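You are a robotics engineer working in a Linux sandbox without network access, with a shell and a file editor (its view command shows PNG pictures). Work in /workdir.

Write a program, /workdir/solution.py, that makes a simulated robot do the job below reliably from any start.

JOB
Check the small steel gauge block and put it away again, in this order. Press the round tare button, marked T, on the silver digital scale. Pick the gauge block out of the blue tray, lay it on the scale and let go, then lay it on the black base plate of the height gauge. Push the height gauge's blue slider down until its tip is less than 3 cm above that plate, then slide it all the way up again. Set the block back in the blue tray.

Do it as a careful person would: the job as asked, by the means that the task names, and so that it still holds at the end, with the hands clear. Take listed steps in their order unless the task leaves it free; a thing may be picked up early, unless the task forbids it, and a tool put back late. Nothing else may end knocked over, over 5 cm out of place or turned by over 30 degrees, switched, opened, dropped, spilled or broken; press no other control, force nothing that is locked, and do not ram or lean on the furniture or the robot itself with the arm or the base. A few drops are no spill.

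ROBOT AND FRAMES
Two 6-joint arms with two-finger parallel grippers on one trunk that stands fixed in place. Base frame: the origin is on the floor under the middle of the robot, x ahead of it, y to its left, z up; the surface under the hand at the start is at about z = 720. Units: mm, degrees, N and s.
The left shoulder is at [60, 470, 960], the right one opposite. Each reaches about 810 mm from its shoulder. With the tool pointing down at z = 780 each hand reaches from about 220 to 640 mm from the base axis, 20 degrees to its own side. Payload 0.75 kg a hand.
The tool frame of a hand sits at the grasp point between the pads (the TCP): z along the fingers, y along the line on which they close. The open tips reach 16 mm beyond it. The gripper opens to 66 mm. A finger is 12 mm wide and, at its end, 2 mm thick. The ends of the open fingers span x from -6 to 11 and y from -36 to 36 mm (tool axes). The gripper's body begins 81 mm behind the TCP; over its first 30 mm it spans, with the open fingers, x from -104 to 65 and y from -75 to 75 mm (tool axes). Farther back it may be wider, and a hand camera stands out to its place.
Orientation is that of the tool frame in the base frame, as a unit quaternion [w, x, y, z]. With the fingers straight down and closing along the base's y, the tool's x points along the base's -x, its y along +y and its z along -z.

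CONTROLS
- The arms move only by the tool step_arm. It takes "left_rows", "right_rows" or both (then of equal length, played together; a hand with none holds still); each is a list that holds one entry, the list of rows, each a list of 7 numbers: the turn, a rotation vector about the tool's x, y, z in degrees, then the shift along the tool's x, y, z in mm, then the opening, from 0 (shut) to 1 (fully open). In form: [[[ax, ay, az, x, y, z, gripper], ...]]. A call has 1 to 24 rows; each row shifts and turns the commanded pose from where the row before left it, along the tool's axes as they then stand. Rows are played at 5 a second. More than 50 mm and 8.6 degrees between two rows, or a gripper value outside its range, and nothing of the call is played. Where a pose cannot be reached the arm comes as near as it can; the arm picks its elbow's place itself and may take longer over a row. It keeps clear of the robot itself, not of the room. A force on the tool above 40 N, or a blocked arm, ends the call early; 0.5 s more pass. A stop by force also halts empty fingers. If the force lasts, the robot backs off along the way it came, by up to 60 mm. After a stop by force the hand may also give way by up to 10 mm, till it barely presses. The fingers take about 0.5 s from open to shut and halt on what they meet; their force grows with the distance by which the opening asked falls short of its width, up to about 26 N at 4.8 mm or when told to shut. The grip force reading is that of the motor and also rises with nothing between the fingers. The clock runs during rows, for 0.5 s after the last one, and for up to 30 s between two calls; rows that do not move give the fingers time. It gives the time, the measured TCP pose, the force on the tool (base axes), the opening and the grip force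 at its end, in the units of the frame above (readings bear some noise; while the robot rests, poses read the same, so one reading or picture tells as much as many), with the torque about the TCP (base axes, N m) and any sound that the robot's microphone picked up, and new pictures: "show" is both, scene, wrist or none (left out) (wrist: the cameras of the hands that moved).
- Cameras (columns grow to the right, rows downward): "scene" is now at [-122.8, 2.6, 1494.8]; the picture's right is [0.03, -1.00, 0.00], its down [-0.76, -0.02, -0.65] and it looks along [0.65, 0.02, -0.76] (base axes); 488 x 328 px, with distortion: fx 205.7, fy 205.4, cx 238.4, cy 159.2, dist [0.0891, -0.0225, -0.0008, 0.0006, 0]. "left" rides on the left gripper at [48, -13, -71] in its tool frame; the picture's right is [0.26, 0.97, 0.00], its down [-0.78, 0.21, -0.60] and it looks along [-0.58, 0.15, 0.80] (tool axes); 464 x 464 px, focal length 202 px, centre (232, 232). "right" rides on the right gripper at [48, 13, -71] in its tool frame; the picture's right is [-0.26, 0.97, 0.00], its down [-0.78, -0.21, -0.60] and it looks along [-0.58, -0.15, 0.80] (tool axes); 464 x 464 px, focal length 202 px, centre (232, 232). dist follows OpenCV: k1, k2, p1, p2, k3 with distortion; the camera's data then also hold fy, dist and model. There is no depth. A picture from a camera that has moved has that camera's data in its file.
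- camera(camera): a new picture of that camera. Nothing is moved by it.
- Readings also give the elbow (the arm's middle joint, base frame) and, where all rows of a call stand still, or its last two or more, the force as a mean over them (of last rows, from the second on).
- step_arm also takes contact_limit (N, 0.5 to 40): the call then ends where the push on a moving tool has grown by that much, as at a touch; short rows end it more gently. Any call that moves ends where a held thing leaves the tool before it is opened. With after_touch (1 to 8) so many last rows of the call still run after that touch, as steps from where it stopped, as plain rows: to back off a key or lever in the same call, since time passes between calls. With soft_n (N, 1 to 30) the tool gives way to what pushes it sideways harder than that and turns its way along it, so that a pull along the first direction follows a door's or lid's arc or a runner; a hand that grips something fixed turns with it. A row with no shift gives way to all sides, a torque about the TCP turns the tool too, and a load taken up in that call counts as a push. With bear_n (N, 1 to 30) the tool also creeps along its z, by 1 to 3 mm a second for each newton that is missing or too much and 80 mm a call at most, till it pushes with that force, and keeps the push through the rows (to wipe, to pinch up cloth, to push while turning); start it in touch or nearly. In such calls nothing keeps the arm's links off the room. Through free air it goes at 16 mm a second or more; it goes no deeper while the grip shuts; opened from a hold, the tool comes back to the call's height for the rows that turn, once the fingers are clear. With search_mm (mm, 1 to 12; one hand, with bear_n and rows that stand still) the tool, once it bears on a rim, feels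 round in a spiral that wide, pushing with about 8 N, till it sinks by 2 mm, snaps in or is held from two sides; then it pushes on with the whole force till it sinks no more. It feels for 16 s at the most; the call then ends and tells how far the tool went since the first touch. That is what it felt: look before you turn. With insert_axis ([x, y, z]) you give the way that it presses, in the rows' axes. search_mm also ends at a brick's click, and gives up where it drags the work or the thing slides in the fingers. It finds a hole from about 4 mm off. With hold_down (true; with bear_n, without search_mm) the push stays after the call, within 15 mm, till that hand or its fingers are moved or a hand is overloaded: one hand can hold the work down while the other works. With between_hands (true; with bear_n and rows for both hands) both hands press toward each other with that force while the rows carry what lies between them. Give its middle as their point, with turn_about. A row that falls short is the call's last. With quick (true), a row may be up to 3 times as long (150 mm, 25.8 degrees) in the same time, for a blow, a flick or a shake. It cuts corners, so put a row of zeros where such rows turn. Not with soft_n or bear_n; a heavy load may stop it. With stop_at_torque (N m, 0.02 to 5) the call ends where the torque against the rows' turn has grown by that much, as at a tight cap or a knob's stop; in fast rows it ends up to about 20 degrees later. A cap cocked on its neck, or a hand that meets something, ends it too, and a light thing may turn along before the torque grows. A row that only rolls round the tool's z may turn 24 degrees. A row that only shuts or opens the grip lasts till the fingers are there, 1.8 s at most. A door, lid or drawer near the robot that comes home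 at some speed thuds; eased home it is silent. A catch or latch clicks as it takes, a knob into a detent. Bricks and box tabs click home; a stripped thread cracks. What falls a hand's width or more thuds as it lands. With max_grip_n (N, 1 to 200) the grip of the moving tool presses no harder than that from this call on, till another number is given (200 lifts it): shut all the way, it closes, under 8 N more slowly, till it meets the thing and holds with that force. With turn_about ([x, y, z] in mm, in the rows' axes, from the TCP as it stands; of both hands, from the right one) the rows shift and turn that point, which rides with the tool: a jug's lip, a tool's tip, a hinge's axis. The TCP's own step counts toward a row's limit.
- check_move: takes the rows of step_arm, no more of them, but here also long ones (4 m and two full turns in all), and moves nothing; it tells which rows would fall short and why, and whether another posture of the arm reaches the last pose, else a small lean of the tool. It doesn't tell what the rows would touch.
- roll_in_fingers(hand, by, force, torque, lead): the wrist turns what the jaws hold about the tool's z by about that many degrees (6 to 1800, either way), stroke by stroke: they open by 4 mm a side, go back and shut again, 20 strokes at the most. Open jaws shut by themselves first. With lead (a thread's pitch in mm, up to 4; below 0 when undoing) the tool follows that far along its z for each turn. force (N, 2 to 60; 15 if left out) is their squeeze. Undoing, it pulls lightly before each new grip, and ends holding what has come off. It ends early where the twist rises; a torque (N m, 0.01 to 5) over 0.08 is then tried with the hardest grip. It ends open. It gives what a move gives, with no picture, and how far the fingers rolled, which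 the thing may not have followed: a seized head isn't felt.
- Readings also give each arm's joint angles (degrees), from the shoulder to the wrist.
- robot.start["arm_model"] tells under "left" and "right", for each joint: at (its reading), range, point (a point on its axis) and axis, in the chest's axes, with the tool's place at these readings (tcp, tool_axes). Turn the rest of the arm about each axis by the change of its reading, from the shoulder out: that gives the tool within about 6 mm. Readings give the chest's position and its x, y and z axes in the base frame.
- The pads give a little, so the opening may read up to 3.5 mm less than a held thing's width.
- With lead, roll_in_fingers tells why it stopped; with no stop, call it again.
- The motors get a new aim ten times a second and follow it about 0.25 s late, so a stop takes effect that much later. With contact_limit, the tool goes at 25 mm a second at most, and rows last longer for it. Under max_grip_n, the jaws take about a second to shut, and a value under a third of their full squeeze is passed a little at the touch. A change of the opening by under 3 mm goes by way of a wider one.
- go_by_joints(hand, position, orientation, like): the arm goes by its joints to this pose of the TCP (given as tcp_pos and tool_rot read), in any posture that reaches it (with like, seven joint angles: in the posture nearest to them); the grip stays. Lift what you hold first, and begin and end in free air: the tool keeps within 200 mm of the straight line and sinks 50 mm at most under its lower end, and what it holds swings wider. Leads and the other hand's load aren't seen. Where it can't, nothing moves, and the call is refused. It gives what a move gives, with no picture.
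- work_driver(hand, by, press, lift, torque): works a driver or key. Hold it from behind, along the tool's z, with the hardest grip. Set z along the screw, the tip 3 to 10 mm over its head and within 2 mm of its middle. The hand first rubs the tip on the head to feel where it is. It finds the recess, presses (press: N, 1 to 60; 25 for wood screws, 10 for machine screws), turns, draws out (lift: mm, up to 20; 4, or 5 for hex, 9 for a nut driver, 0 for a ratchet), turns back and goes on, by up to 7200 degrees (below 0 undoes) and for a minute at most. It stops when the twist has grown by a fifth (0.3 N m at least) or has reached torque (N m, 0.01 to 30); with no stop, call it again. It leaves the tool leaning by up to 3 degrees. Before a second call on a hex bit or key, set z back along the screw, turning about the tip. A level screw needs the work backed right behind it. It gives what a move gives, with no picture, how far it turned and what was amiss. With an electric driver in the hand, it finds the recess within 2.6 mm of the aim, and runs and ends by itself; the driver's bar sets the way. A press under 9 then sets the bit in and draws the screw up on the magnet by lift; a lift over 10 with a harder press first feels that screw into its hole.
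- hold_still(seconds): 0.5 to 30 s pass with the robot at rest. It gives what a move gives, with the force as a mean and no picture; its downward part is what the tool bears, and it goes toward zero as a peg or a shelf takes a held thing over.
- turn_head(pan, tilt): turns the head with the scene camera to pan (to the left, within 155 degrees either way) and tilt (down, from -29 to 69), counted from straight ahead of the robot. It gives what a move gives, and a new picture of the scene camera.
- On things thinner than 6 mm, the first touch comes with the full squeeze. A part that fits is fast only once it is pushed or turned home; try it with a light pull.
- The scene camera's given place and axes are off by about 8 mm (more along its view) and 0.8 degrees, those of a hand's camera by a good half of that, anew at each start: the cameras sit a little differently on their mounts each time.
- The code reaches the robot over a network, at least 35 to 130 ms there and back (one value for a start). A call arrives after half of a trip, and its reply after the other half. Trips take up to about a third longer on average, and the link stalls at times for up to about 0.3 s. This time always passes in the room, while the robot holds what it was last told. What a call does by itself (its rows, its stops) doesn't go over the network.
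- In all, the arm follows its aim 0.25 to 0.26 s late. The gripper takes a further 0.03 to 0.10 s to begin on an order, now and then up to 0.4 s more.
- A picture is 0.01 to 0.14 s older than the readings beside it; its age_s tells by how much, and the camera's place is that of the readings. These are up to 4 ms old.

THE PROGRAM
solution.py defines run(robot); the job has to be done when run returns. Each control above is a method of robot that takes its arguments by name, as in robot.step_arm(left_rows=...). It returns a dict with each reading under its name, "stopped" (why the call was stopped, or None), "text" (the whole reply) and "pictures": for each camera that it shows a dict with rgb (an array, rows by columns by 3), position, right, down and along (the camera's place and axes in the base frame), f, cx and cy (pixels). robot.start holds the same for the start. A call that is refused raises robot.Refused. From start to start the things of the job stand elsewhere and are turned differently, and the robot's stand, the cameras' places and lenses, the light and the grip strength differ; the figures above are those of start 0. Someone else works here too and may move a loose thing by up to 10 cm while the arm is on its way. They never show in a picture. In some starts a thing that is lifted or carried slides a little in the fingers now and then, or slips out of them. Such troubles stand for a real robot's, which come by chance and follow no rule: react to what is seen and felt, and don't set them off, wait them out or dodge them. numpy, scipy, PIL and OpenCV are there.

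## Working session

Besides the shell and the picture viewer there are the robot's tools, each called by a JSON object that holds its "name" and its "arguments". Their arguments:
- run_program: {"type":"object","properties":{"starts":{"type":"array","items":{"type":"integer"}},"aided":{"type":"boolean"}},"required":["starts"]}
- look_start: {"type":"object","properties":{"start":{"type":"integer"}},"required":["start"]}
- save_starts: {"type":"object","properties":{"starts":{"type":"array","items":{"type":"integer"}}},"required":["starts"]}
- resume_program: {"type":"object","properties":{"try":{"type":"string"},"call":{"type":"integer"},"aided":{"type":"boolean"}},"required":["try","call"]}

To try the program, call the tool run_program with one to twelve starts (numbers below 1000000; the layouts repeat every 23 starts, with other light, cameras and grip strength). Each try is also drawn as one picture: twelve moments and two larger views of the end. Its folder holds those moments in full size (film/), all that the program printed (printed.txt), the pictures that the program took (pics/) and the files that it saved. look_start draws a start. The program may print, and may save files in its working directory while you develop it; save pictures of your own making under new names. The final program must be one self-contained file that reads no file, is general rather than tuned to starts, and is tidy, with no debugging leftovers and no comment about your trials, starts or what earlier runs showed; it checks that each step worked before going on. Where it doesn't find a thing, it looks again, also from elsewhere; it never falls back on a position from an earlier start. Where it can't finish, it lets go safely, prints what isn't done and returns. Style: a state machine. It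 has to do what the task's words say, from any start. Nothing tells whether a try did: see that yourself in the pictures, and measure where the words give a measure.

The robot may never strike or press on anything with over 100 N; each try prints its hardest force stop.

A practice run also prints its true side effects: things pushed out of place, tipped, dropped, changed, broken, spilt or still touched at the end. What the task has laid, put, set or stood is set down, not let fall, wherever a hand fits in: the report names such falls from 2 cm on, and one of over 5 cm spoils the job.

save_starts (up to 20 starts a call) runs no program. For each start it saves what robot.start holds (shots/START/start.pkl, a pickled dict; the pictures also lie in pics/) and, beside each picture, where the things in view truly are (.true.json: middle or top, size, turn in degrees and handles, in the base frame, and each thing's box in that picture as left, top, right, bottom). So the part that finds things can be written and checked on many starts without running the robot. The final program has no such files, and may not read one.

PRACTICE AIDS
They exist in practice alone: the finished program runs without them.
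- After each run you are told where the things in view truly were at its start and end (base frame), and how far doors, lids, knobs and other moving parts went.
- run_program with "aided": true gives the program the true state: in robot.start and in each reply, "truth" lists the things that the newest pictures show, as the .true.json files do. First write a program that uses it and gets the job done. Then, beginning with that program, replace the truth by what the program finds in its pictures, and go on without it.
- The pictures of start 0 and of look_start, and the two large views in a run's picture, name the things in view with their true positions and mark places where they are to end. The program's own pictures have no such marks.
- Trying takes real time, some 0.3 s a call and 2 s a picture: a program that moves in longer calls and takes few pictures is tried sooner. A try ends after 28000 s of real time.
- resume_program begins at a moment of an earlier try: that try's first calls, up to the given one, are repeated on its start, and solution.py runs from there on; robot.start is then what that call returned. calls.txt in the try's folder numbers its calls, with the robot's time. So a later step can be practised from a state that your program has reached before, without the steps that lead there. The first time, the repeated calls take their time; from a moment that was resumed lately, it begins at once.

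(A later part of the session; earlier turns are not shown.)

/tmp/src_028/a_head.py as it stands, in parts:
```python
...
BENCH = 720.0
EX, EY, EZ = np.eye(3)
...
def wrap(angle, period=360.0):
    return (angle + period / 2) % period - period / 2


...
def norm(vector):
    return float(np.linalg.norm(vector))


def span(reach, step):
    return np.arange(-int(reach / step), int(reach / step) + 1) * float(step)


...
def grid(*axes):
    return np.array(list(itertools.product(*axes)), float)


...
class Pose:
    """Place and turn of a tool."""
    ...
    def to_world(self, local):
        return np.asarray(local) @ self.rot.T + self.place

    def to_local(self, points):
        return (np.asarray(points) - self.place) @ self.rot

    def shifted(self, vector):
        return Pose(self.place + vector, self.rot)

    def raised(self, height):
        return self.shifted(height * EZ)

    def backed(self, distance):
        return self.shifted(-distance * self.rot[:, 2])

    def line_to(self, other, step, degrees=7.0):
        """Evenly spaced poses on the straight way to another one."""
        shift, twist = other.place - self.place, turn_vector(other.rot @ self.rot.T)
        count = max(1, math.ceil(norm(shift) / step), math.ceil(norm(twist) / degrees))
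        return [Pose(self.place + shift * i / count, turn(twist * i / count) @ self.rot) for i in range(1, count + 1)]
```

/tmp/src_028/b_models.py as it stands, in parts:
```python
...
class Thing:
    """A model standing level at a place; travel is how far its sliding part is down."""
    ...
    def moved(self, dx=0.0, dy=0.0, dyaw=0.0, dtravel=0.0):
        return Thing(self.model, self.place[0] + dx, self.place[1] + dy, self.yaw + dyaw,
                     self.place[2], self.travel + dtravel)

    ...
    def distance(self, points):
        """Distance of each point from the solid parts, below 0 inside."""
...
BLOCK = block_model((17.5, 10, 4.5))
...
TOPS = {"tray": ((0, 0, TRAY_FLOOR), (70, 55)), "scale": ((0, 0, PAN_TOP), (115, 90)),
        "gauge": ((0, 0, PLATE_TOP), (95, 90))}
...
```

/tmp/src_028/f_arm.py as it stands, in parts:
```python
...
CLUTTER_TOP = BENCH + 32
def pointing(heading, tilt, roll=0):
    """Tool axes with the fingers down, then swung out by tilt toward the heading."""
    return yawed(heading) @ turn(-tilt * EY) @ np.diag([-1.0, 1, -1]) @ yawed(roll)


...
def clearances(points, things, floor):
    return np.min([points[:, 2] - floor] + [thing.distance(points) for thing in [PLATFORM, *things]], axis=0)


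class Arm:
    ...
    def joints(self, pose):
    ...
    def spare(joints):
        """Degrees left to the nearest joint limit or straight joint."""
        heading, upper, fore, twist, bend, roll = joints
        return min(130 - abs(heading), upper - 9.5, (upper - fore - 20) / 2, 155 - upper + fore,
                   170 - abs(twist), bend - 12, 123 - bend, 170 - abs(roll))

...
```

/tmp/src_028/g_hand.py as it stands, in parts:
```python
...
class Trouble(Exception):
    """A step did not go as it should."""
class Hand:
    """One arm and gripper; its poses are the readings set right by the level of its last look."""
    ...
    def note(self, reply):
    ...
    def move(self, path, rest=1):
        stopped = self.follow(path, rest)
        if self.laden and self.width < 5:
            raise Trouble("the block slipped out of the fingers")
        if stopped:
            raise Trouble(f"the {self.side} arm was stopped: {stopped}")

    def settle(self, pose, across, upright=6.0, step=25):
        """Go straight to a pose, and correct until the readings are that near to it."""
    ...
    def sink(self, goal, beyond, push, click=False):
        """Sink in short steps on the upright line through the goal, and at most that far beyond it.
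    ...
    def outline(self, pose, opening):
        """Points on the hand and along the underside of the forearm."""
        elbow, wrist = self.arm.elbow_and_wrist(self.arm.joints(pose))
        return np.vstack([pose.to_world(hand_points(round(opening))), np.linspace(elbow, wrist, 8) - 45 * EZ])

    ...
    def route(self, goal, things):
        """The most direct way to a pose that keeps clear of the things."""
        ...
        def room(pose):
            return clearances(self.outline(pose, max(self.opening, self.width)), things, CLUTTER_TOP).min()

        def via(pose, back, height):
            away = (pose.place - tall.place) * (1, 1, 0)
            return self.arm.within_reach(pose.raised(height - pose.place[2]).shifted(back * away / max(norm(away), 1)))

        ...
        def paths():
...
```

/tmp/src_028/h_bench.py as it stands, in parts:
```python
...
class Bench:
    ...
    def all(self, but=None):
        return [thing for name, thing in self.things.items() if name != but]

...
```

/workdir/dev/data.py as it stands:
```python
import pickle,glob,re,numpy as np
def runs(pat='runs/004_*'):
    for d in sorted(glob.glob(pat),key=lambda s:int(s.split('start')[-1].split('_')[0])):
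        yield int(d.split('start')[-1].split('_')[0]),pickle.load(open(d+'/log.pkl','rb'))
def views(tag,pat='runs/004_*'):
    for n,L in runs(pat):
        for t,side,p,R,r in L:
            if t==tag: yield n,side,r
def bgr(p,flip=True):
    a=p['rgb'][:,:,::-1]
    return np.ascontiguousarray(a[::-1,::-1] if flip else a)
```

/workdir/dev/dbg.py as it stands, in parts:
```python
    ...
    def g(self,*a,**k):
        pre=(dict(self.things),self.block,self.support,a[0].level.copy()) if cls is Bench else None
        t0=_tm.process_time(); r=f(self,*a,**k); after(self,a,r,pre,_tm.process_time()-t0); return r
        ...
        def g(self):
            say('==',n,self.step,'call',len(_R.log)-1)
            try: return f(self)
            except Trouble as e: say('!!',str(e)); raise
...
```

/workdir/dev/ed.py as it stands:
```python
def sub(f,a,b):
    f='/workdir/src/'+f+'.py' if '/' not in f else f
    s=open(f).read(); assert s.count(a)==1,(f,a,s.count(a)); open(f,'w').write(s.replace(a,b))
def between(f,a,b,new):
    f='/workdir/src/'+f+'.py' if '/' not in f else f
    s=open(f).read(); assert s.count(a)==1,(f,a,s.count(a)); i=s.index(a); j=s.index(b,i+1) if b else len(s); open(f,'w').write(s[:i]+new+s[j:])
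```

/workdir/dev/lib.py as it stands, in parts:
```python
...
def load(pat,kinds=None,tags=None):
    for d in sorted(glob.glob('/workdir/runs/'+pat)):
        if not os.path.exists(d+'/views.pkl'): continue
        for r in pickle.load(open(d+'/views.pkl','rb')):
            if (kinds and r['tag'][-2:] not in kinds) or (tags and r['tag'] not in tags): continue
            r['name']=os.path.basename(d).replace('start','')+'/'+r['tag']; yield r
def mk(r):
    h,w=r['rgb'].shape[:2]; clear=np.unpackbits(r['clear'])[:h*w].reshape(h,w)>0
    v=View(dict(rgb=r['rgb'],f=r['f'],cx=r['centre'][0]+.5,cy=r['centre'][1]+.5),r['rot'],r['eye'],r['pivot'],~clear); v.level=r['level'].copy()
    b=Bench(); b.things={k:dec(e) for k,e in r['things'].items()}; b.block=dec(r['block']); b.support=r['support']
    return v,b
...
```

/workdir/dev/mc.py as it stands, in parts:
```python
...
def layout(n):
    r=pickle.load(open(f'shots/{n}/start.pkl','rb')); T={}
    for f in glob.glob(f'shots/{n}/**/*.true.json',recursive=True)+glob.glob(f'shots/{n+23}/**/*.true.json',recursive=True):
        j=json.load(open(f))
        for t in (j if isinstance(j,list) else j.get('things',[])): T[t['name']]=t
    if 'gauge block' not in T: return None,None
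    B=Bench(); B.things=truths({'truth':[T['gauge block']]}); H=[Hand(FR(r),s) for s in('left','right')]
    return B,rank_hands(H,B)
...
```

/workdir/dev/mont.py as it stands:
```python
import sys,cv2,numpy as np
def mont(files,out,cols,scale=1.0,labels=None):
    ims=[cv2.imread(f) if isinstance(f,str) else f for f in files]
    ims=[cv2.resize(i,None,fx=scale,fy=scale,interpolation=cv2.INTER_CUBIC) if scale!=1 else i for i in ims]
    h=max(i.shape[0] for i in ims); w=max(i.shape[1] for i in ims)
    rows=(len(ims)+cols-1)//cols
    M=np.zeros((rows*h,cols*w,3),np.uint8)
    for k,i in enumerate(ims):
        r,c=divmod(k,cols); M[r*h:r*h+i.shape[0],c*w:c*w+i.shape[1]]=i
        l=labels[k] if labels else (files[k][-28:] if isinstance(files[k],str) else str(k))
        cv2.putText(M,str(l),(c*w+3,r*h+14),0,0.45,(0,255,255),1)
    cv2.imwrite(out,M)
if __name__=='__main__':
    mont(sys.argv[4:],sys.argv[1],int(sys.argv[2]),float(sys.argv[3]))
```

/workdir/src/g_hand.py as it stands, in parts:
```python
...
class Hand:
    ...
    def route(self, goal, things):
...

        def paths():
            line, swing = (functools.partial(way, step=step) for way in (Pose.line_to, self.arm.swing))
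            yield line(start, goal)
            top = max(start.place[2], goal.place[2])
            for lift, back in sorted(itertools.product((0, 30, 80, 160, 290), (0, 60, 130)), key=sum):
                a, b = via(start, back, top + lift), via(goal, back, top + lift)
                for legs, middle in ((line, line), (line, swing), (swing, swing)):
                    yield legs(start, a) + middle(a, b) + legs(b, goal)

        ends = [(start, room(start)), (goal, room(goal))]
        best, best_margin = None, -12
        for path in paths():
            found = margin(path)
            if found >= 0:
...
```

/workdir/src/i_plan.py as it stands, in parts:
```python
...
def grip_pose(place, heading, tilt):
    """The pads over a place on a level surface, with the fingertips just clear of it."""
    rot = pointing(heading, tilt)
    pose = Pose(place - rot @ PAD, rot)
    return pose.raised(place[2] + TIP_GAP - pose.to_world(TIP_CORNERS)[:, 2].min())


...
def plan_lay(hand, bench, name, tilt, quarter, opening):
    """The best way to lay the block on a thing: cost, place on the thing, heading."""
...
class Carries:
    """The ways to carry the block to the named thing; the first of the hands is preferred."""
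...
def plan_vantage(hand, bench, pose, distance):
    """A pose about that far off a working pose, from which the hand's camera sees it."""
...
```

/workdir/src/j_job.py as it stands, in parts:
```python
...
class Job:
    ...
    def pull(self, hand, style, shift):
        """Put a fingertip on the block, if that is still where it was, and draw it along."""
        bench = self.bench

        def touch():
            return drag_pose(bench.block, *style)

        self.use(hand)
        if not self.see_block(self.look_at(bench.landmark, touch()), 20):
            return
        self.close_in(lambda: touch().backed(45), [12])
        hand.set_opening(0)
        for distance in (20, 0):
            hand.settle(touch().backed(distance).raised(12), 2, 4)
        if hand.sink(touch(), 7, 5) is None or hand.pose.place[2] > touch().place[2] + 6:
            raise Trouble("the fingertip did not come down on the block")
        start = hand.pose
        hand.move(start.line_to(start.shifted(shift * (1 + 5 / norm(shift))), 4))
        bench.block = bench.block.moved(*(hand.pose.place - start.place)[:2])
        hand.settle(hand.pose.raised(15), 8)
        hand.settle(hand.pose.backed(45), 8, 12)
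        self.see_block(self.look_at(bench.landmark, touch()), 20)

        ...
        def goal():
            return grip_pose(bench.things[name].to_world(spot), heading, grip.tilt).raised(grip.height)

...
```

{"name": "run_program", "arguments": {"starts": [0,1,4,5,8,16]}}

```text
start 0: the program ran to its end; ended at 575 s after 328 calls; force stops 0; side effects: none; picture: runs/031_start0/film.png
truly, at the start (base frame, mm): digital scale tare button middle [432.0, -85.0, 739.0], slid to -0.0 (shut 0.0, open 2.0); gauge block middle [398.0, 150.0, 728.0], turned -90.0 degrees; digital scale pan top [536.0, -30.0, 738.0], turned -90.0 degrees; height gauge plate top [566.0, 250.0, 760.0], turned -90.0 degrees; gauge slider middle [653.0, 247.0, 908.0], slid to 1.5 (shut 0.0, open 90.0); parts tray top [398.0, 150.0, 724.0], turned 0.0 degrees; parts tray middle [398.0, 150.0, 737.0], turned 0.0 degrees; height gauge middle [593.0, 250.0, 858.0], turned -90.0 degrees; digital scale middle [518.0, -30.0, 729.0], turned -90.0 degrees
truly, at the end (base frame, mm): digital scale tare button middle [432.0, -85.0, 739.0], slid to -0.0 (shut 0.0, open 2.0); gauge block middle [397.0, 146.0, 728.0], turned -91.0 degrees; digital scale pan top [536.0, -30.0, 738.0], turned -90.0 degrees; height gauge plate top [566.0, 250.0, 760.0], turned -90.0 degrees; gauge slider middle [653.0, 247.0, 908.0], slid to 1.5 (shut 0.0, open 90.0); parts tray top [398.0, 150.0, 724.0], turned 0.0 degrees
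truly, parts that move: digital scale tare button slides from 0 (shut) to 2 (open) mm: -0 at the start, -0 to -0 on the way, -0 at the end; gauge slider slides from 0 (shut) to 90 (open) mm: 1.5 at the start, 0 to 2.1 on the way, 1.5 at the end
The job is done.

start 1: the program ran to its end; ended at 500 s after 278 calls; force stops 0; side effects: none; picture: runs/031_start1/film.png
truly, at the start (base frame, mm): digital scale tare button middle [334.0, -150.0, 739.0], slid to -0.0 (shut 0.0, open 2.0); gauge block middle [300.0, 85.0, 728.0], turned -90.0 degrees; digital scale pan top [438.0, -95.0, 738.0], turned -90.0 degrees; height gauge plate top [468.0, 185.0, 760.0], turned -90.0 degrees; gauge slider middle [555.0, 182.0, 908.0], slid to 1.5 (shut 0.0, open 90.0); parts tray top [300.0, 85.0, 724.0], turned 0.0 degrees; parts tray middle [300.0, 85.0, 737.0], turned 0.0 degrees; digital scale middle [420.0, -95.0, 729.0], turned -90.0 degrees; height gauge middle [495.0, 185.0, 858.0], turned -90.0 degrees
truly, at the end (base frame, mm): digital scale tare button middle [334.0, -150.0, 739.0], slid to -0.0 (shut 0.0, open 2.0); gauge block middle [300.0, 80.0, 728.0], turned -91.0 degrees; digital scale pan top [438.0, -95.0, 738.0], turned -90.0 degrees; height gauge plate top [468.0, 185.0, 760.0], turned -90.0 degrees; gauge slider middle [555.0, 182.0, 906.0], slid to 3.2 (shut 0.0, open 90.0); parts tray top [299.0, 86.0, 724.0], turned 0.0 degrees; wiping cloth middle [505.0, 580.0, 730.0], turned -87.0 degrees
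truly, parts that move: digital scale tare button slides from 0 (shut) to 2 (open) mm: -0 at the start, -0 to -0 on the way, -0 at the end; gauge slider slides from 0 (shut) to 90 (open) mm: 1.5 at the start, 1.5 to 3.2 on the way, 3.2 at the end
The job is done.

start 4: the program ran to its end; ended at 226 s after 109 calls; force stops 0; side effects: none; picture: runs/031_start4/film.png
truly, at the start (base frame, mm): digital scale tare button middle [364.0, -35.0, 739.0], slid to -0.0 (shut 0.0, open 2.0); gauge block middle [330.0, 200.0, 728.0], turned -90.0 degrees; digital scale pan top [468.0, 20.0, 738.0], turned -90.0 degrees; height gauge plate top [498.0, 300.0, 760.0], turned -90.0 degrees; gauge slider middle [585.0, 297.0, 908.0], slid to 1.5 (shut 0.0, open 90.0); parts tray top [330.0, 200.0, 724.0], turned 0.0 degrees; parts tray middle [330.0, 200.0, 737.0], turned 0.0 degrees; digital scale middle [450.0, 20.0, 729.0], turned -90.0 degrees; height gauge middle [525.0, 300.0, 858.0], turned -90.0 degrees
truly, at the end (base frame, mm): gauge block middle [550.0, 302.0, 764.0], turned -90.0 degrees; digital scale pan top [468.0, 20.0, 738.0], turned -90.0 degrees; height gauge plate top [498.0, 300.0, 760.0], turned -90.0 degrees; gauge slider middle [585.0, 297.0, 907.0], slid to 2.1 (shut 0.0, open 90.0); parts tray top [330.0, 200.0, 724.0], turned 0.0 degrees; height gauge middle [525.0, 300.0, 858.0], turned -90.0 degrees; chip brush middle [655.0, 140.0, 728.0], turned -84.0 degrees; parts tray middle [330.0, 200.0, 737.0], turned 0.0 degrees; wiping cloth middle [605.0, 580.0, 730.0], turned -87.0 degrees; digital scale middle [450.0, 20.0, 729.0], turned -90.0 degrees; aluminium blank middle [630.0, -85.0, 732.0], turned -87.0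 degrees; sanding block middle [885.0, 60.0, 735.0], turned -82.0 degrees
truly, parts that move: digital scale tare button slides from 0 (shut) to 2 (open) mm: -0 at the start, -0 to -0 on the way, -0 at the end; gauge slider slides from 0 (shut) to 90 (open) mm: 1.5 at the start, 1.5 to 2.1 on the way, 2.1 at the end
Could not lay the block down: there is no clear way for the left hand.
Could not lay the block down: there is no clear way for the left hand.
Could not lay the block down: there is no clear way for the left hand.
Could not lay the block down: there is no clear way for the left hand.
Could not lay the block down: there is no clear way for the left hand.
Could not lay the block down: there is no clear way for the left hand.
Could not lay the block down: there is no clear way for the left hand.
Could not lay the block down: there is no clear way for the left hand.
Could not lay the block down: there is no clear way for the left hand.
Could not lay the block down: there is no clear way for the left hand.
Not done: tray; gauge; tray; clear.

start 5: the program ran to its end; ended at 537 s after 314 calls; force stops 0; side effects: none; picture: runs/031_start5/film.png
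truly, at the start (base frame, mm): digital scale tare button middle [322.0, -371.0, 739.0], slid to -0.0 (shut 0.0, open 2.0); gauge block middle [464.0, -181.0, 728.0], turned -135.0 degrees; digital scale pan top [434.0, -406.0, 738.0], turned -135.0 degrees; height gauge plate top [653.0, -229.0, 760.0], turned -135.0 degrees; gauge slider middle [713.0, -293.0, 908.0], slid to 1.5 (shut 0.0, open 90.0); parts tray top [464.0, -181.0, 724.0], turned -45.0 degrees; milled part middle [735.0, 571.0, 946.0], turned -135.0 degrees; digital scale middle [422.0, -393.0, 729.0], turned -135.0 degrees; milled part middle [819.0, 486.0, 976.0], turned -135.0 degrees
truly, at the end (base frame, mm): digital scale tare button middle [322.0, -371.0, 739.0], slid to -0.0 (shut 0.0, open 2.0); gauge block middle [448.0, -171.0, 728.0], turned 45.0 degrees; digital scale pan top [434.0, -406.0, 738.0], turned -135.0 degrees; height gauge plate top [653.0, -229.0, 760.0], turned -135.0 degrees; gauge slider middle [713.0, -293.0, 906.0], slid to 3.6 (shut 0.0, open 90.0); parts tray top [464.0, -181.0, 724.0], turned -45.0 degrees; digital scale middle [422.0, -393.0, 729.0], turned -135.0 degrees; aluminium blank middle [475.0, -595.0, 732.0], turned -132.0 degrees
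truly, parts that move: digital scale tare button slides from 0 (shut) to 2 (open) mm: -0 at the start, -0 to -0 on the way, -0 at the end; gauge slider slides from 0 (shut) to 90 (open) mm: 1.5 at the start, 1.5 to 3.6 on the way, 3.6 at the end
The job is done.

start 8: the program ran to its end; ended at 477 s after 273 calls; force stops 0; side effects: none; picture: runs/031_start8/film.png
truly, at the start (base frame, mm): digital scale tare button middle [384.0, -156.0, 739.0], slid to -0.0 (shut 0.0, open 2.0); gauge block middle [350.0, 79.0, 728.0], turned -90.0 degrees; digital scale pan top [488.0, -101.0, 738.0], turned -90.0 degrees; height gauge plate top [518.0, 179.0, 760.0], turned -90.0 degrees; gauge slider middle [605.0, 176.0, 908.0], slid to 1.5 (shut 0.0, open 90.0); parts tray top [350.0, 79.0, 724.0], turned 0.0 degrees; parts tray middle [350.0, 79.0, 737.0], turned 0.0 degrees; digital scale middle [470.0, -101.0, 729.0], turned -90.0 degrees; height gauge middle [545.0, 179.0, 858.0], turned -90.0 degrees
truly, at the end (base frame, mm): digital scale tare button middle [384.0, -156.0, 739.0], slid to -0.0 (shut 0.0, open 2.0); gauge block middle [328.0, 80.0, 728.0], turned -90.0 degrees; digital scale pan top [488.0, -101.0, 738.0], turned -90.0 degrees; height gauge plate top [518.0, 179.0, 760.0], turned -90.0 degrees; gauge slider middle [605.0, 176.0, 906.0], slid to 3.2 (shut 0.0, open 90.0); parts tray top [350.0, 79.0, 724.0], turned 0.0 degrees; milled part middle [306.0, 873.0, 1007.0], turned -90.0 degrees
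truly, parts that move: digital scale tare button slides from 0 (shut) to 2 (open) mm: -0 at the start, -0 to -0 on the way, -0 at the end; gauge slider slides from 0 (shut) to 90 (open) mm: 1.5 at the start, 1.5 to 3.2 on the way, 3.2 at the end
The job is done.

start 16: the program ran to its end; ended at 565 s after 300 calls; force stops 0; side effects: none; picture: runs/031_start16/film.png
truly, at the start (base frame, mm): digital scale tare button middle [250.0, -151.0, 739.0], slid to -0.0 (shut 0.0, open 2.0); gauge block middle [392.0, 39.0, 728.0], turned -135.0 degrees; digital scale pan top [363.0, -186.0, 738.0], turned -135.0 degrees; height gauge plate top [582.0, -9.0, 760.0], turned -135.0 degrees; gauge slider middle [641.0, -73.0, 908.0], slid to 1.5 (shut 0.0, open 90.0); parts tray top [392.0, 39.0, 724.0], turned -45.0 degrees; digital scale middle [350.0, -173.0, 729.0], turned -135.0 degrees; parts tray middle [392.0, 39.0, 737.0], turned -45.0 degrees; aluminium blank middle [403.0, -375.0, 732.0], turned -132.0 degrees; chip brush middle [580.0, -233.0, 728.0], turned -129.0 degrees
truly, at the end (base frame, mm): gauge block middle [431.0, 19.0, 728.0], turned 62.0 degrees; digital scale pan top [363.0, -186.0, 738.0], turned -135.0 degrees; height gauge plate top [582.0, -9.0, 760.0], turned -135.0 degrees; gauge slider middle [641.0, -73.0, 909.0], slid to 0.3 (shut 0.0, open 90.0); parts tray top [392.0, 39.0, 724.0], turned -45.0 degrees; milled part middle [322.0, -541.0, 732.0], turned -139.0 degrees; aluminium blank middle [403.0, -375.0, 732.0], turned -132.0 degrees
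truly, parts that move: digital scale tare button slides from 0 (shut) to 2 (open) mm: -0 at the start, -0 to -0 on the way, -0 at the end; gauge slider slides from 0 (shut) to 90 (open) mm: 1.5 at the start, 0 to 3 on the way, 0.3 at the end
Could not drag the block to where it can be picked up: no hand can get at the block.
Could not drag the block to where it can be picked up: no hand can get at the block.
The job is done.
```

```bash
cd /workdir && python dev/sum.py 031; for d in runs/031_*; do echo $d; grep -E 'PUSH|plan_pull|carry' $d/trace.txt | cut -c1-100 | tr '\n' ';'; echo; done; grep -n -B22 -m1 'no clear way' runs/031_start4/trace.txt | cut -c1-150; tail -18 runs/031_start4/trace.txt | cut -c1-150
```

```text
031_start0 575s |find |pick |seek s-1n |lay s+0 |check s+3 s+2 |pick |drag s+1 29fb.44 |pick |drag s+1 |pick s+0n |lay s+0 |check |pick s-2n |lay s+1 |check s+2 s+2 |pick |drag s+1 66fb.35 |pick |drag s+1 |pick s-2n |lay s+1 |check |clear
031_start1 500s |find |pick |seek s+0n |lay s+2 |check s+4 s+1 |pick |drag s+3 |pick s+0n |lay s+2 |check |pick s+0n |lay s+2 |check s+2 s+1 |pick |drag s+1 |pick s-2n |lay s-0 |check |clear
031_start4 226s |find 03ov.44 |pick |seek s-1n |lay s+2 |check s+3 s+2 |pick s+1n |lay !!there is no clear way for the left hand!! |lay !!there is no clear way for the left hand!! |lay !!there is no clear way for the left hand!! |lay !!there is no clear way for the left hand!! |lay !!there is no clear way for the left hand!! |lay !!there is no clear way for the left hand!! |lay !!there is no clear way for the left hand!! |lay !!there is no clear way for the left hand!! |lay !!there is no clear way for the left hand!! |lay !!there is no clear way for the left hand!! s+48
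031_start5 537s |find |pick |seek s-1n |lay s-0 |check s+1 s+1 |pick |drag s-0 |pick |drag s+2 |pick s-0n F36 |lay s+2 |check |pick s+1n |lay s+1 |check s+0 s+1 |pick |drag s+1 |pick s-0n |lay s-1 |check |clear
031_start8 477s |find |pick |seek s-1n |lay s+3 |check s+2 s+1 |pick |drag s+1 |pick s+0n |lay s-0 |check |pick s-0n |lay 41sv.44 s+2 |check s+3 s+2 |pick |drag s+4 |pick s+0n |lay s+1 |check |clear
031_start16 565s |find 03ov.42 |pick |seek s-0n |lay s+3 |check s+1 s+0 |pick |drag s+2 |pick s-0n |lay s+5 |check |pick s+0n |lay 41svX 43tr.42 44svX s+9 |check s+1 s+1 F35 |pick |drag !!no hand can get at the block!! |pick |seek |drag !!no hand can get at the block!! |pick |seek |drag s+1 |pick s-1n |lay s+2 |check |clear
runs/031_start0
  carry 1.57 left 20 0 44.0;  PUSH [28.7, -5.8, 40.0] 1.28 left (np.float64(20.0), 42, 0);  PUSHED to [-5.3, -6.5, 40.0];  PUSH [28.7, -5.8, 40.0] 6.22 left (np.float64(0.0), 42, 0.55);  PUSHED to [20.5, -3.9, 40.0];  carry inf None None None None;  plan_pull left (np.float64(20.0), 42, 0.55) [-32.0, -0.7, 0.0] 6.8s;  carry inf None None None None;  plan_pull left (np.float64(20.0), 42, 0.55) [-29.2, -13.1, 0.0] 6.3s;  carry 5.89 left 36 3 59.0;  carry 1.58 left 20 0 44.0;  PUSH [16.4, -9.4, 40.0] 1.08 left (np.float64(30.0), 42, 0);  PUSHED to [-12.9, -15.3, 40.0];  PUSH [16.4, -9.4, 40.0] 3.18 left (np.float64(10.0), 42, 0);  PUSHED to [20.3, -13.0, 40.0];  carry inf None None None None;  plan_pull left (np.float64(40.0), 42, 0.55) [-21.9, -23.3, 0.0] 5.1s;  carry inf None None None None;  plan_pull left (np.float64(20.0), 42, 0.55) [-32.0, -0.6, 0.0] 4.1s;  carry 4.63 left 36 3 59.0;
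runs/031_start1
  carry 2.0 left 20 2 44.0;  PUSH [26.3, 18.0, 40.0] 1.59 left (np.float64(20.0), 42, 0);  PUSHED to [-3.0, 3.4, 40.0];  PUSH [26.3, 18.0, 40.0] 5.26 left (np.float64(0.0), 42, 0.55);  PUSHED to [18.4, 10.8, 40.0];  carry inf None None None None;  plan_pull left (np.float64(0.0), 42, 0) [-30.0, -11.2, 0.0] 5.7s;  carry 6.84 left 36 3 59.0;  carry 2.14 left 20 0 44.0;  PUSH [16.3, -19.9, 40.0] 1.44 left (np.float64(30.0), 42, 0);  PUSHED to [-9.6, -8.1, 40.0];  PUSH [16.3, -19.9, 40.0] 2.71 left (np.float64(10.0), 42, 0);  PUSHED to [17.4, -22.4, 40.0];  carry inf None None None None;  plan_pull left (np.float64(20.0), 42, 0.55) [-32.0, 0.6, 0.0] 5.5s;  carry 5.67 left 36 1 59.0;
runs/031_start16
  carry 4.57 left 36 1 59.0;  PUSH [29.0, -20.3, 40.0] 5.1 right (np.float64(20.0), 42, 0.55);  PUSHED to [3.1, -15.0, 40.0];  PUSH [20.0, -20.3, 40.0] 6.42 right (np.float64(10.0), 42, 0.55);  PUSHED to [18.5, -21.5, 40.0];  carry inf None None None None;  plan_pull right (np.float64(20.0), 42, 0.55) [-32.0, -1.5, 0.0] 2.6s;  carry 14.11 right 36 2 44.0;  carry 2.15 left 30 0 44.0;  PUSH [19.9, 8.0, 40.0] 3.12 right (np.float64(40.0), 42, 0);  PUSHED to [-12.4, -2.3, 40.0];  PUSH [-7.1, 8.0, 40.0] 7.01 right (np.float64(40.0), 42, 0);  PUSH failed no hand can get at a place to look from;  carry inf None None None None;  carry inf None None None None;  carry inf None None None None;  plan_pull right (np.float64(20.0), 42, 0.55) [-29.3, 12.9, 0.0] 2.2s;  carry 7.97 left 42 2 44.0;
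runs/031_start4
  carry 1.62 left 20 0 44.0;  PUSH [21.3, 11.8, 40.0] 1.61 left (np.float64(30.0), 42, 0);  PUSHED to [-1.8, 20.7, 40.0];  PUSH [21.3, 11.8, 40.0] 4.16 left (np.float64(10.0), 42, 0.55);  PUSHED to [25.1, 12.2, 40.0];  carry 10.32 left 42 0 44.0;
runs/031_start5
  carry 1.88 right 20 2 44.0;  PUSH [19.1, 20.2, 40.0] 1.03 right (np.float64(-20.0), 42, 0);  PUSHED to [-23.8, 16.6, 40.0];  PUSH [10.1, 20.2, 40.0] 6.67 right (np.float64(-20.0), 42, 0.55);  PUSHED to [3.2, 18.9, 40.0];  carry inf None None None None;  plan_pull right (np.float64(0.0), 42, 0.55) [-51.9, 18.2, 0.0] 7.7s;  carry inf None None None None;  plan_pull right (np.float64(-20.0), 42, 0.55) [-54.9, -3.1, 0.0] 4.8s;  carry 6.36 right 25 3 59.0;  carry 1.8 right 20 2 44.0;  PUSH [22.9, 4.5, 40.0] 1.13 right (np.float64(-20.0), 42, 0);  PUSHED to [-12.0, 13.9, 40.0];  PUSH [22.9, 4.5, 40.0] 6.47 right (np.float64(-30.0), 42, 0.55);  PUSHED to [19.1, 3.4, 40.0];  carry inf None None None None;  plan_pull right (np.float64(-20.0), 42, 0.55) [-51.8, 18.5, 0.0] 3.7s;  carry 3.14 right 30 2 44.0;
runs/031_start8
  carry 1.77 left 20 0 44.0;  PUSH [23.8, -19.1, 40.0] 1.24 left (np.float64(20.0), 42, 0);  PUSHED to [4.4, -10.4, 40.0];  PUSH [23.8, -19.1, 40.0] 2.15 left (np.float64(10.0), 42, 0);  PUSHED to [26.6, -20.7, 40.0];  carry inf None None None None;  plan_pull left (np.float64(20.0), 42, 0.55) [-32.0, 0.1, 0.0] 4.1s;  carry 5.34 left 30 0 44.0;  carry 1.8 left 25 0 44.0;  PUSH [21.2, 10.4, 40.0] 1.39 left (np.float64(0.0), 42, 0);  PUSHED to [7.1, 14.4, 40.0];  PUSH [21.2, 10.4, 40.0] 2.83 left (np.float64(0.0), 42, 0);  PUSHED to [22.0, 8.6, 40.0];  carry inf None None None None;  plan_pull left (np.float64(0.0), 42, 0.55) [-32.0, 0.7, 0.0] 4.7s;  carry 4.68 left 30 0 44.0;
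119-== pick 2 call 82
120-  carry 10.32 left 42 0 44.0
121-   #83 l 163.3 1 [459.8, 315.2, 878.7] miss [0.2, -0.1, -0.2] F [10.3, -8.1, -5.2] w 66.0 0.0 j 10.3
122-   #84 l 164.1 0 [459.8, 315.2, 878.7] miss  F [10.8, -8.2, -4.7] w 66.0 0.0 j 10.3
123-  24sv OK gauge 0.6 0.5 [531.4, 319.0, 720.0] 2.58 2.04 lv [-0.1, -1.0, 5.2]  1.4s
124-  25fb OK 0 0.76 0.66 [551.9, 322.0, 760.0] 2.58 0.0 lv [-0.2, -0.8, 3.0] gauge 0.8s
125-   #85 l 168.3 5 [547.1, 320.1, 840.8] miss [-0.3, -1.7, 10.6] F [-8.4, 2.7, 6.1] w 43.9 0.1 j 25.2
126-   #86 l 169.2 1 [546.5, 321.7, 830.0] miss [-0.9, -0.1, -0.2] F [-12.1, 4.5, 5.6] w 43.9 0.1 j 26.6
127-   #87 l 170.0 0 [546.7, 321.7, 830.1] miss  F [-10.5, 3.0, 5.0] w 43.9 0.0 j 26.6
128-  26fb OK 0 0.72 0.54 [553.0, 319.0, 760.0] 3.11 0.0 lv [-0.1, -0.5, 0.9] gauge 1.1s
129-   #88 l 172.3 2 [548.7, 320.4, 798.0] miss [0.2, 1.7, -0.2] F [-8.4, 6.1, 6.7] w 43.9 0.1 j 31.5
130-   #89 l 173.0 0 [548.9, 320.3, 798.1] miss  F [-9.0, 5.0, 5.9] w 43.9 0.1 j 31.5
131-  27fb OK 0 0.73 0.54 [554.4, 319.1, 760.0] 3.28 0.0 lv [-0.1, -0.2, 0.1] gauge 1.3s
132-   #90 l 175.4 1 [551.2, 317.9, 792.2] miss [1.3, -1.0, 0.9] F [-6.2, 4.3, 6.1] w 43.9 0.1 j 32.7
133-   #91 l 176.3 1 [551.6, 317.5, 789.5] miss [1.7, -1.4, 2.3] F [-1.5, -0.8, 5.1] w 43.9 0.1 j 33.1
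134-   #92 l 177.4 1 [550.2, 319.1, 785.5] miss [0.3, 0.2, -0.4] F [-2.8, 1.6, 4.5] w 43.9 0.0 j 33.5
135-   #93 l 178.4 1 [549.5, 319.3, 783.2] miss [-0.4, 0.4, 0.2] F [-2.0, 1.5, 6.1] w 43.9 0.1 j 33.8
136-  sink None miss [-0.4, 0.4, 1.0]
137-   #94 l 179.9 0 [549.8, 318.8, 783.1] miss  F [-0.6, -0.8, 4.6] w 19.0 23.0 j 33.8
138-   #95 l 181.3 3 [545.5, 320.8, 798.8] miss [-4.3, 2.0, -19.3] F [9.7, -5.0, -10.4] w 19.0 22.9 j 30.9
139-   #96 l 182.4 2 [549.5, 319.4, 818.4] miss [-0.3, 0.6, 0.3] F [10.0, -5.3, -10.2] w 19.0 22.9 j 28.4
140-== lay 2 call 96
141:!! there is no clear way for the left hand
!! there is no clear way for the left hand
== recover 2 call 96
== recover 2 call 96
   #97 l 213.4 1 [551.9, 318.4, 825.6] miss [2.4, -1.0, 13.2] F [0.4, 1.8, 1.6] w 19.0 23.2 j 27.7
   #98 l 214.3 1 [549.4, 319.2, 823.4] miss [-0.1, -0.2, 3.8] F [-6.7, 3.5, 3.8] w 19.0 22.7 j 27.7
   #99 l 215.4 1 [548.0, 319.7, 816.8] miss [-1.5, 0.3, -0.6] F [-10.9, 5.0, 4.6] w 19.0 23.0 j 28.5
   #100 l 216.4 1 [549.9, 319.2, 811.3] miss [0.4, -0.2, 0.5] F [-10.4, 3.3, 7.0] w 19.0 23.1 j 29.6
   #101 l 217.3 1 [552.7, 318.2, 807.5] miss [3.2, -1.2, 2.2] F [-3.0, 1.3, 5.2] w 19.0 22.3 j 30.5
   #102 l 218.3 1 [550.9, 318.7, 802.9] miss [1.4, -0.7, 1.4] F [-0.6, -0.6, 2.8] w 19.0 23.4 j 30.9
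   #103 l 219.2 1 [549.0, 319.4, 796.7] miss [-0.5, 0.0, -0.2] F [1.6, -1.3, 4.6] w 19.0 22.6 j 31.6
   #104 l 220.2 1 [546.7, 320.5, 787.9] miss [-2.8, 1.1, -2.8] F [-6.9, 3.6, 5.4] w 19.0 22.9 j 32.6
   #105 l 221.1 1 [548.9, 318.8, 783.4] miss [-0.6, -0.6, 1.5] F [-8.8, 3.7, 9.2] w 19.0 22.9 j 33.6
   #106 l 222.1 1 [551.9, 318.5, 783.0] miss [2.4, -0.9, 5.6] F [-11.4, 4.3, 13.2] w 19.0 23.3 j 34.1
  sink 7.1 miss [2.4, -0.9, 48.0]
   #107 l 223.7 0 [550.9, 317.5, 779.3] miss  F [-9.0, 2.8, 9.0] w 43.8 0.1 j 34.5
== recover 2 call 107
   #108 l 224.8 2 [547.1, 321.0, 801.4] miss [-3.8, 3.5, -18.6] F [10.6, -5.3, -10.5] w 43.9 0.0 j 30.7
   #109 l 225.8 1 [551.2, 319.2, 819.8] miss [0.3, 1.7, -0.2] F [11.4, -4.4, -9.9] w 43.9 0.0 j 28.5
```

```bash
cd /workdir && cat > dev/r4.py <<'E'
from lib import *
class FR:
    def __init__(s,r): s.start=r
log=pickle.load(open('runs/031_start4/log.pkl','rb'))
r=list(load('031_start4',tags=['27fb']))[0]; v,B=mk(r)
H=[Hand(FR(log[0][2]),s) for s in('left','right')]
h=H[0]; h.note(log[96][2]); h.level=r['level_after']; h.laden=True; h.opening=0
c,spot,heading=plan_lay(h,B,'tray',42,0,44); print(c,spot,heading)
pose=grip_pose(B.things['tray'].to_world(spot),heading,42); van=plan_vantage(h,B,pose,130)
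print(h.joints(h.pose).round(),h.joints(van).round(),van.place,h.pose.place,h.arm.spare(h.joints(h.pose)),h.arm.spare(h.joints(van)))
for p in [h.pose]+h.pose.line_to(van,25):
    pts=h.outline(p,19); c=clearances(pts,B.all(),CLUTTER_TOP)
    print(h.joints(p).round(), round(c.min(),1),p.to_local(pts[c.argmin()]).round(),B.things['gauge'].to_local(pts[c.argmin()]).round())
try: print(len(h.route(van,B.all())))
except Trouble as e: print(e)
E
python dev/r4.py; grep -n -B14 -A5 'PUSH failed' runs/031_start16/trace.txt | cut -c1-150
```

```text
4.681836920648021 [0. 0. 4.] 181.75329600933446
[ -24.   50.  -49.   83.   18. -103.] [-29.  38. -25. -21. 102. 151.] [373.11034352 213.94623594 875.85898032] [549.5        319.4        818.41345977] 5.78285439558633 18.86339313639138
[ -24.   50.  -49.   83.   18. -103.] 8.4 [-16.  13. -29.] [ 10.  12. 131.]
[ -27.   50.  -49.   76.   24. -104.] 4.1 [-16.  13. -29.] [  2.   8. 133.]
[ -30.   50.  -47.   71.   31. -106.] 6.7 [-13.  12. -20.] [ -3.   3. 126.]
[ -32.   49.  -46.   65.   37. -108.] 13.8 [-10.  11. -11.] [ -7.  -1. 120.]
[ -34.   48.  -44.   61.   44. -110.] 20.2 [-10.  12. -11.] [-15.  -5. 122.]
[ -36.   46.  -43.   56.   50. -112.] 27.4 [-7. 11. -2.] [-20.  -8. 115.]
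[ -37.   45.  -41.   52.   56. -115.] 32.0 [ -7. -11.  -2.] [-14. -29. 118.]
[ -38.   43.  -38.   49.   62. -117.] 36.7 [ -4. -10.   7.] [-18. -28. 111.]
[ -39.   42.  -36.   45.   68. -120.] 41.0 [ -4. -15.   7.] [-21. -33. 113.]
[ -40.   40.  -34.   42.   74. -123.] 46.0 [ -4. -15.   7.] [-28. -35. 115.]
[ -40.   38.  -32.   39.   80. -126.] 49.5 [-34. -75. -81.] [  9. -91. 204.]
[ -40.   36.  -30.   36.   85. -130.] 48.8 [-34. -75. -81.] [  8. -87. 206.]
[ -40.   34.  -27.   33.   90. -134.] 49.0 [-34. -75. -81.] [  6. -83. 208.]
[ -40.   33.  -25.   30.   95. -138.] 50.5 [-34. -75. -81.] [  3. -78. 210.]
[ -39.   31.  -23.   27.   99. -142.] 53.7 [-17. -75. -81.] [  0. -85. 201.]
[ -39.   30.  -22.   23.  104. -147.] 55.3 [-17. -75. -81.] [ -4. -79. 203.]
[ -38.   29.  -20.   20.  107. -152.] 57.1 [  0. -75. -81.] [ -4. -85. 194.]
[ -37.   28.  -19.   16.  110. -157.] 57.7 [ 17. -75. -81.] [ -3. -89. 185.]
[ -36.   27.  -18.   12.  112. -163.] 57.3 [ 34. -75. -81.] [ -0. -91. 176.]
[ -36.   27.  -18.    8.  114. -169.] 53.4 [  34.  -75. -111.] [  8. -97. 200.]
[ -35.   28.  -18.    3.  114. -175.] 51.7 [  34.  -75. -111.] [  3. -86. 202.]
[-34.  29. -18.  -1. 114. 179.] 54.5 [  34.  -75. -111.] [ -4. -75. 205.]
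[-33.  30. -19.  -5. 113. 173.] 59.1 [ 34. -75. -81.] [-30. -54. 184.]
[-32.  32. -20.  -9. 111. 167.] 59.7 [ 34. -75. -81.] [-41. -46. 187.]
[-31.  33. -21. -13. 109. 161.] 64.7 [  34.  -75. -111.] [-34. -43. 211.]
[-30.  36. -23. -17. 106. 156.] 66.6 [  45.  -45. -170.] [ -4. -69. 250.]
[-29.  38. -25. -21. 102. 151.] 59.2 [  45.  -45. -230.] [ 25. -56. 297.]
there is no clear way for the left hand
311-   #221 r 405.7 0 [569.0, -38.0, 831.8] miss  F [-13.2, -11.0, 3.0] w 0.0 25.3 j 50.6
312-   #222 r 406.7 1 [582.0, -30.6, 813.2] miss [-1.4, 0.4, -0.3] F [-18.8, -17.5, 4.6] w 0.0 26.0 j 55.8
313-   #223 r 407.6 1 [594.3, -23.0, 798.2] miss [0.6, -0.6, -0.5] F [-21.3, -18.4, 4.6] w 0.0 26.3 j 60.8
314-   #224 r 408.6 1 [593.9, -23.6, 792.0] miss [0.2, -1.2, -0.4] F [-16.8, -16.0, 5.0] w 0.0 25.9 j 61.5
315-   #225 r 409.6 1 [594.5, -23.4, 788.4] miss [0.8, -1.0, -0.9] F [-18.8, -17.0, 6.1] w 0.0 26.5 j 62.1
316-   #226 r 410.5 1 [596.2, -21.9, 789.2] miss [2.5, 0.5, 3.3] F [-4.9, -5.9, 5.8] w 0.0 26.3 j 62.2
317-   #227 r 411.5 1 [595.1, -21.3, 788.4] miss [1.4, 1.1, 1.7] F [5.2, 4.3, 3.3] w 0.0 25.3 j 62.2
318-   #228 r 412.5 1 [594.9, -21.8, 788.0] miss [1.2, 0.6, 2.1] F [-6.3, -8.3, 6.2] w 0.0 26.3 j 62.2
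319-  sink 7.1 miss [1.2, 0.6, 1.3]
320-   #229 r 414.2 5 [606.1, -13.6, 787.5] miss [-4.5, 2.9, -0.5] F [-24.0, -20.7, 7.6] w 0.0 25.9 j 66.8
321-   #230 r 415.2 1 [604.9, -15.0, 787.2] miss [-1.2, -1.4, -15.3] F [0.4, 2.4, -1.2] w 0.0 26.2 j 66.7
322-   #231 r 416.2 1 [603.7, -16.3, 787.7] miss [-2.4, -2.7, -14.8] F [25.6, 22.3, -8.2] w 0.0 25.4 j 66.4
323-   #232 r 417.1 1 [604.5, -15.1, 797.6] miss [-1.6, -1.5, -4.9] F [20.5, 18.5, -8.6] w 0.0 25.8 j 65.3
324-   #233 r 418.3 2 [582.1, -35.2, 834.3] miss [0.3, -0.8, 2.9] F [20.0, 18.2, -6.7] w 0.0 25.8 j 53.2
325:  PUSH failed no hand can get at a place to look from
326-== recover 3 call 233
327-== pick 4 call 233
328-  carry inf None None None None
329-== drag 4 call 233
330-!! no hand can get at the block
```

```bash
cd /workdir && python - <<'E'
import sys; sys.path.insert(0,'dev')
from ed import *
sub('g_hand','''        def paths():
            line, swing = (functools.partial(way, step=step) for way in (Pose.line_to, self.arm.swing))
            yield line(start, goal)
            top = max(start.place[2], goal.place[2])
            for lift, back in sorted(itertools.product((0, 30, 80, 160, 290), (0, 60, 130)), key=sum):
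                a, b = via(start, back, top + lift), via(goal, back, top + lift)
                for legs, middle in ((line, line), (line, swing), (swing, swing)):
                    yield legs(start, a) + middle(a, b) + legs(b, goal)

        ends = [(start, room(start)), (goal, room(goal))]
        best, best_margin = None, -12
        for path in paths():
''','''        def paths(first):
            yield line(first, goal)
            top = max(first.place[2], goal.place[2])
            for lift, back in sorted(itertools.product((0, 30, 80, 160, 290), (0, 60, 130)), key=sum):
                a, b = via(first, back, top + lift), via(goal, back, top + lift)
                for legs, middle in ((line, line), (line, swing), (swing, swing)):
                    yield legs(first, a) + middle(a, b) + legs(b, goal)

        line, swing = (functools.partial(way, step=step) for way in (Pose.line_to, self.arm.swing))
        ends = [(start, room(start)), (goal, room(goal))]
        way_out = line(start, start.backed(90))
        best, best_margin = None, -12
        for path in itertools.chain(paths(start), (way_out + path for path in paths(way_out[-1]))):
''')
sub('j_job','''        if hand.sink(touch(), 7, 5) is None or hand.pose.place[2] > touch().place[2] + 6:
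            raise Trouble("the fingertip did not come down on the block")
        start = hand.pose
        hand.move(start.line_to(start.shifted(shift * (1 + 5 / norm(shift))), 4))
        bench.block = bench.block.moved(*(hand.pose.place - start.place)[:2])
        hand.settle(hand.pose.raised(15), 8)
        hand.settle(hand.pose.backed(45), 8, 12)
''','''        touched = hand.sink(touch(), 7, 5) is not None and hand.pose.place[2] < touch().place[2] + 6
        if touched:
            start = hand.pose
            hand.move(start.line_to(start.shifted(shift * (1 + 5 / norm(shift))), 4))
            bench.block = bench.block.moved(*(hand.pose.place - start.place)[:2])
        hand.settle(hand.pose.raised(12), 8)
        hand.settle(hand.pose.backed(45), 8, 12)
        if not touched:
            raise Trouble("the fingertip did not come down on the block")
''')
E
time python dev/r4.py | tail -1
cat > dev/mcroute2.py <<'E'
from lib import *
from mc import layout
rng=np.random.default_rng(int(sys.argv[1])); bad=n=0; T0=time.time()
while time.time()-T0<500:
    s=int(rng.integers(23)); B,H=layout(s)
    if B is None: continue
    a,b=[('gauge','tray'),('gauge','tray'),('scale','gauge'),('tray','scale'),('gauge','scale'),('gauge','gauge')][rng.integers(6)]
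    T=B.things[a]; c,half=TOPS[a]
    loc=np.add(c,np.r_[rng.uniform(-1,1,2)*np.subtract(half,17),0]); p=T.to_world(loc); blk=Thing(BLOCK,*p[:2],rng.uniform(0,180),p[2])
    ring=blk.to_world(grid(span(1,0.25),span(1,0.5),[0])*BLOCK.half+8*EZ)
    if clearances(ring,B.all(),0).min()<0.3: continue
    B.block,B.support=blk,a; cost,h,tilt,q,op=Carries(H,B,b).best(blk)
    if h is None: continue
    n+=1; g=grip_pose(blk.place,blk.yaw+90*q,tilt); stage='v1'
    try:
        h.read=Pose((330,h.arm.shoulder[1],1120),pointing(0,0)); v=plan_vantage(h,B,g,130); stage='r1'; h.route(v,B.all())
        h.read=v; stage='in'; m=min(clearances(h.outline(x,op),[B.things['gauge']],0).min() for x in v.line_to(g.raised(48),10))
        if m<3: print(s,a,loc.round(),'tight way in',round(m,1),flush=True)
        h.read=g.raised(max(BENCH+85-g.place[2],35)); h.laden=True; h.opening=0; h.width=19
        _,spot,hd=plan_lay(h,B,b,tilt,q,op); stage='v2'; v=plan_vantage(h,B,grip_pose(B.things[b].to_world(spot),hd,tilt),130); stage='r2'; t0=time.time(); h.route(v,B.all())
    except Trouble as e: bad+=1; print(s,a,b,loc.round(),round(cost,1),h.side,tilt,stage,e,flush=True)
print(bad,n)
E
export OMP_NUM_THREADS=1 OPENBLAS_NUM_THREADS=1; (timeout 560 python dev/mcroute2.py 0 > /tmp/r0.txt &  timeout 560 python dev/mcroute2.py 1 > /tmp/r1.txt; wait); cat /tmp/r[01].txt
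```

```text
47
0 34
11 gauge scale [ -9. -42.  40.] 6.1 left 30 v1 no hand can get at a place to look from
1 33
real	0m7.080s
user	0m7.168s
sys	0m0.112s
```

```bash
cd /workdir && cat > dev/r11.py <<'E'
from lib import *
from mc import layout
B,H=layout(11); T=B.things['gauge']; print(T.place,T.yaw)
for yaw in range(0,180,15):
    p=T.to_world((-9,-42,40)); blk=Thing(BLOCK,*p[:2],yaw,p[2]); B.block,B.support=blk,'gauge'
    cost,h,tilt,q,op=Carries(H,B,'scale').best(blk)
    if h is None: continue
    g=grip_pose(blk.place,blk.yaw+90*q,tilt); o=[]
    for back, up in ((1, 0), (0.7, 0.4), (0.4, 0.7), (0, 0.9), (0.6, 0), (0, 0.6)):
        v=g.backed(back*130).raised(up*130); pts=h.outline(v,66)
        o.append((round(min(t.distance(pts).min() for t in B.all())),round(h.arm.spare(h.joints(v)))))
    print(yaw,round(cost,1),tilt,round(wrap(yaw+90*q)),h.joints(g).round(),o)
E
python dev/r11.py
```

```text
[595. 302. 720.] 0.0
0 2.1 36 0 [-27.  39. -44.  50.  21. -71.] [(79, 17), (56, 20), (35, 22), (3, 21), (55, 12), (7, 16)]
15 1.8 36 15 [-31.  36. -41.  51.  33. -85.] [(88, 31), (65, 32), (43, 29), (12, 27), (64, 26), (16, 28)]
30 1.9 36 30 [-33.  32. -36.  47.  46. -94.] [(97, 28), (73, 26), (52, 24), (20, 23), (67, 27), (25, 24)]
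45 2.2 36 45 [ -34.   27.  -31.   42.   59. -101.] [(102, 19), (77, 18), (54, 17), (29, 17), (67, 20), (33, 18)]
60 3.0 42 60 [ -36.   18.  -25.   43.   76. -111.] [(101, 6), (71, 7), (47, 8), (22, 10), (62, 9), (27, 11)]
75 6.3 30 75 [ -32.   14.  -15.   29.   85. -112.] [(60, -10), (42, -10), (27, -10), (13, -1), (41, -4), (5, 2)]
90 2.7 36 0 [-27.  39. -44.  50.  21. -71.] [(79, 17), (56, 20), (35, 22), (3, 21), (55, 12), (7, 16)]
105 2.4 36 15 [-31.  36. -41.  51.  33. -85.] [(88, 31), (65, 32), (43, 29), (12, 27), (64, 26), (16, 28)]
120 2.5 36 30 [-33.  32. -36.  47.  46. -94.] [(97, 28), (73, 26), (52, 24), (20, 23), (67, 27), (25, 24)]
135 2.8 36 45 [ -34.   27.  -31.   42.   59. -101.] [(102, 19), (77, 18), (54, 17), (29, 17), (67, 20), (33, 18)]
150 3.6 42 60 [ -36.   18.  -25.   43.   76. -111.] [(101, 6), (71, 7), (47, 8), (22, 10), (62, 9), (27, 11)]
165 6.9 30 75 [ -32.   14.  -15.   29.   85. -112.] [(60, -10), (42, -10), (27, -10), (13, -1), (41, -4), (5, 2)]
```

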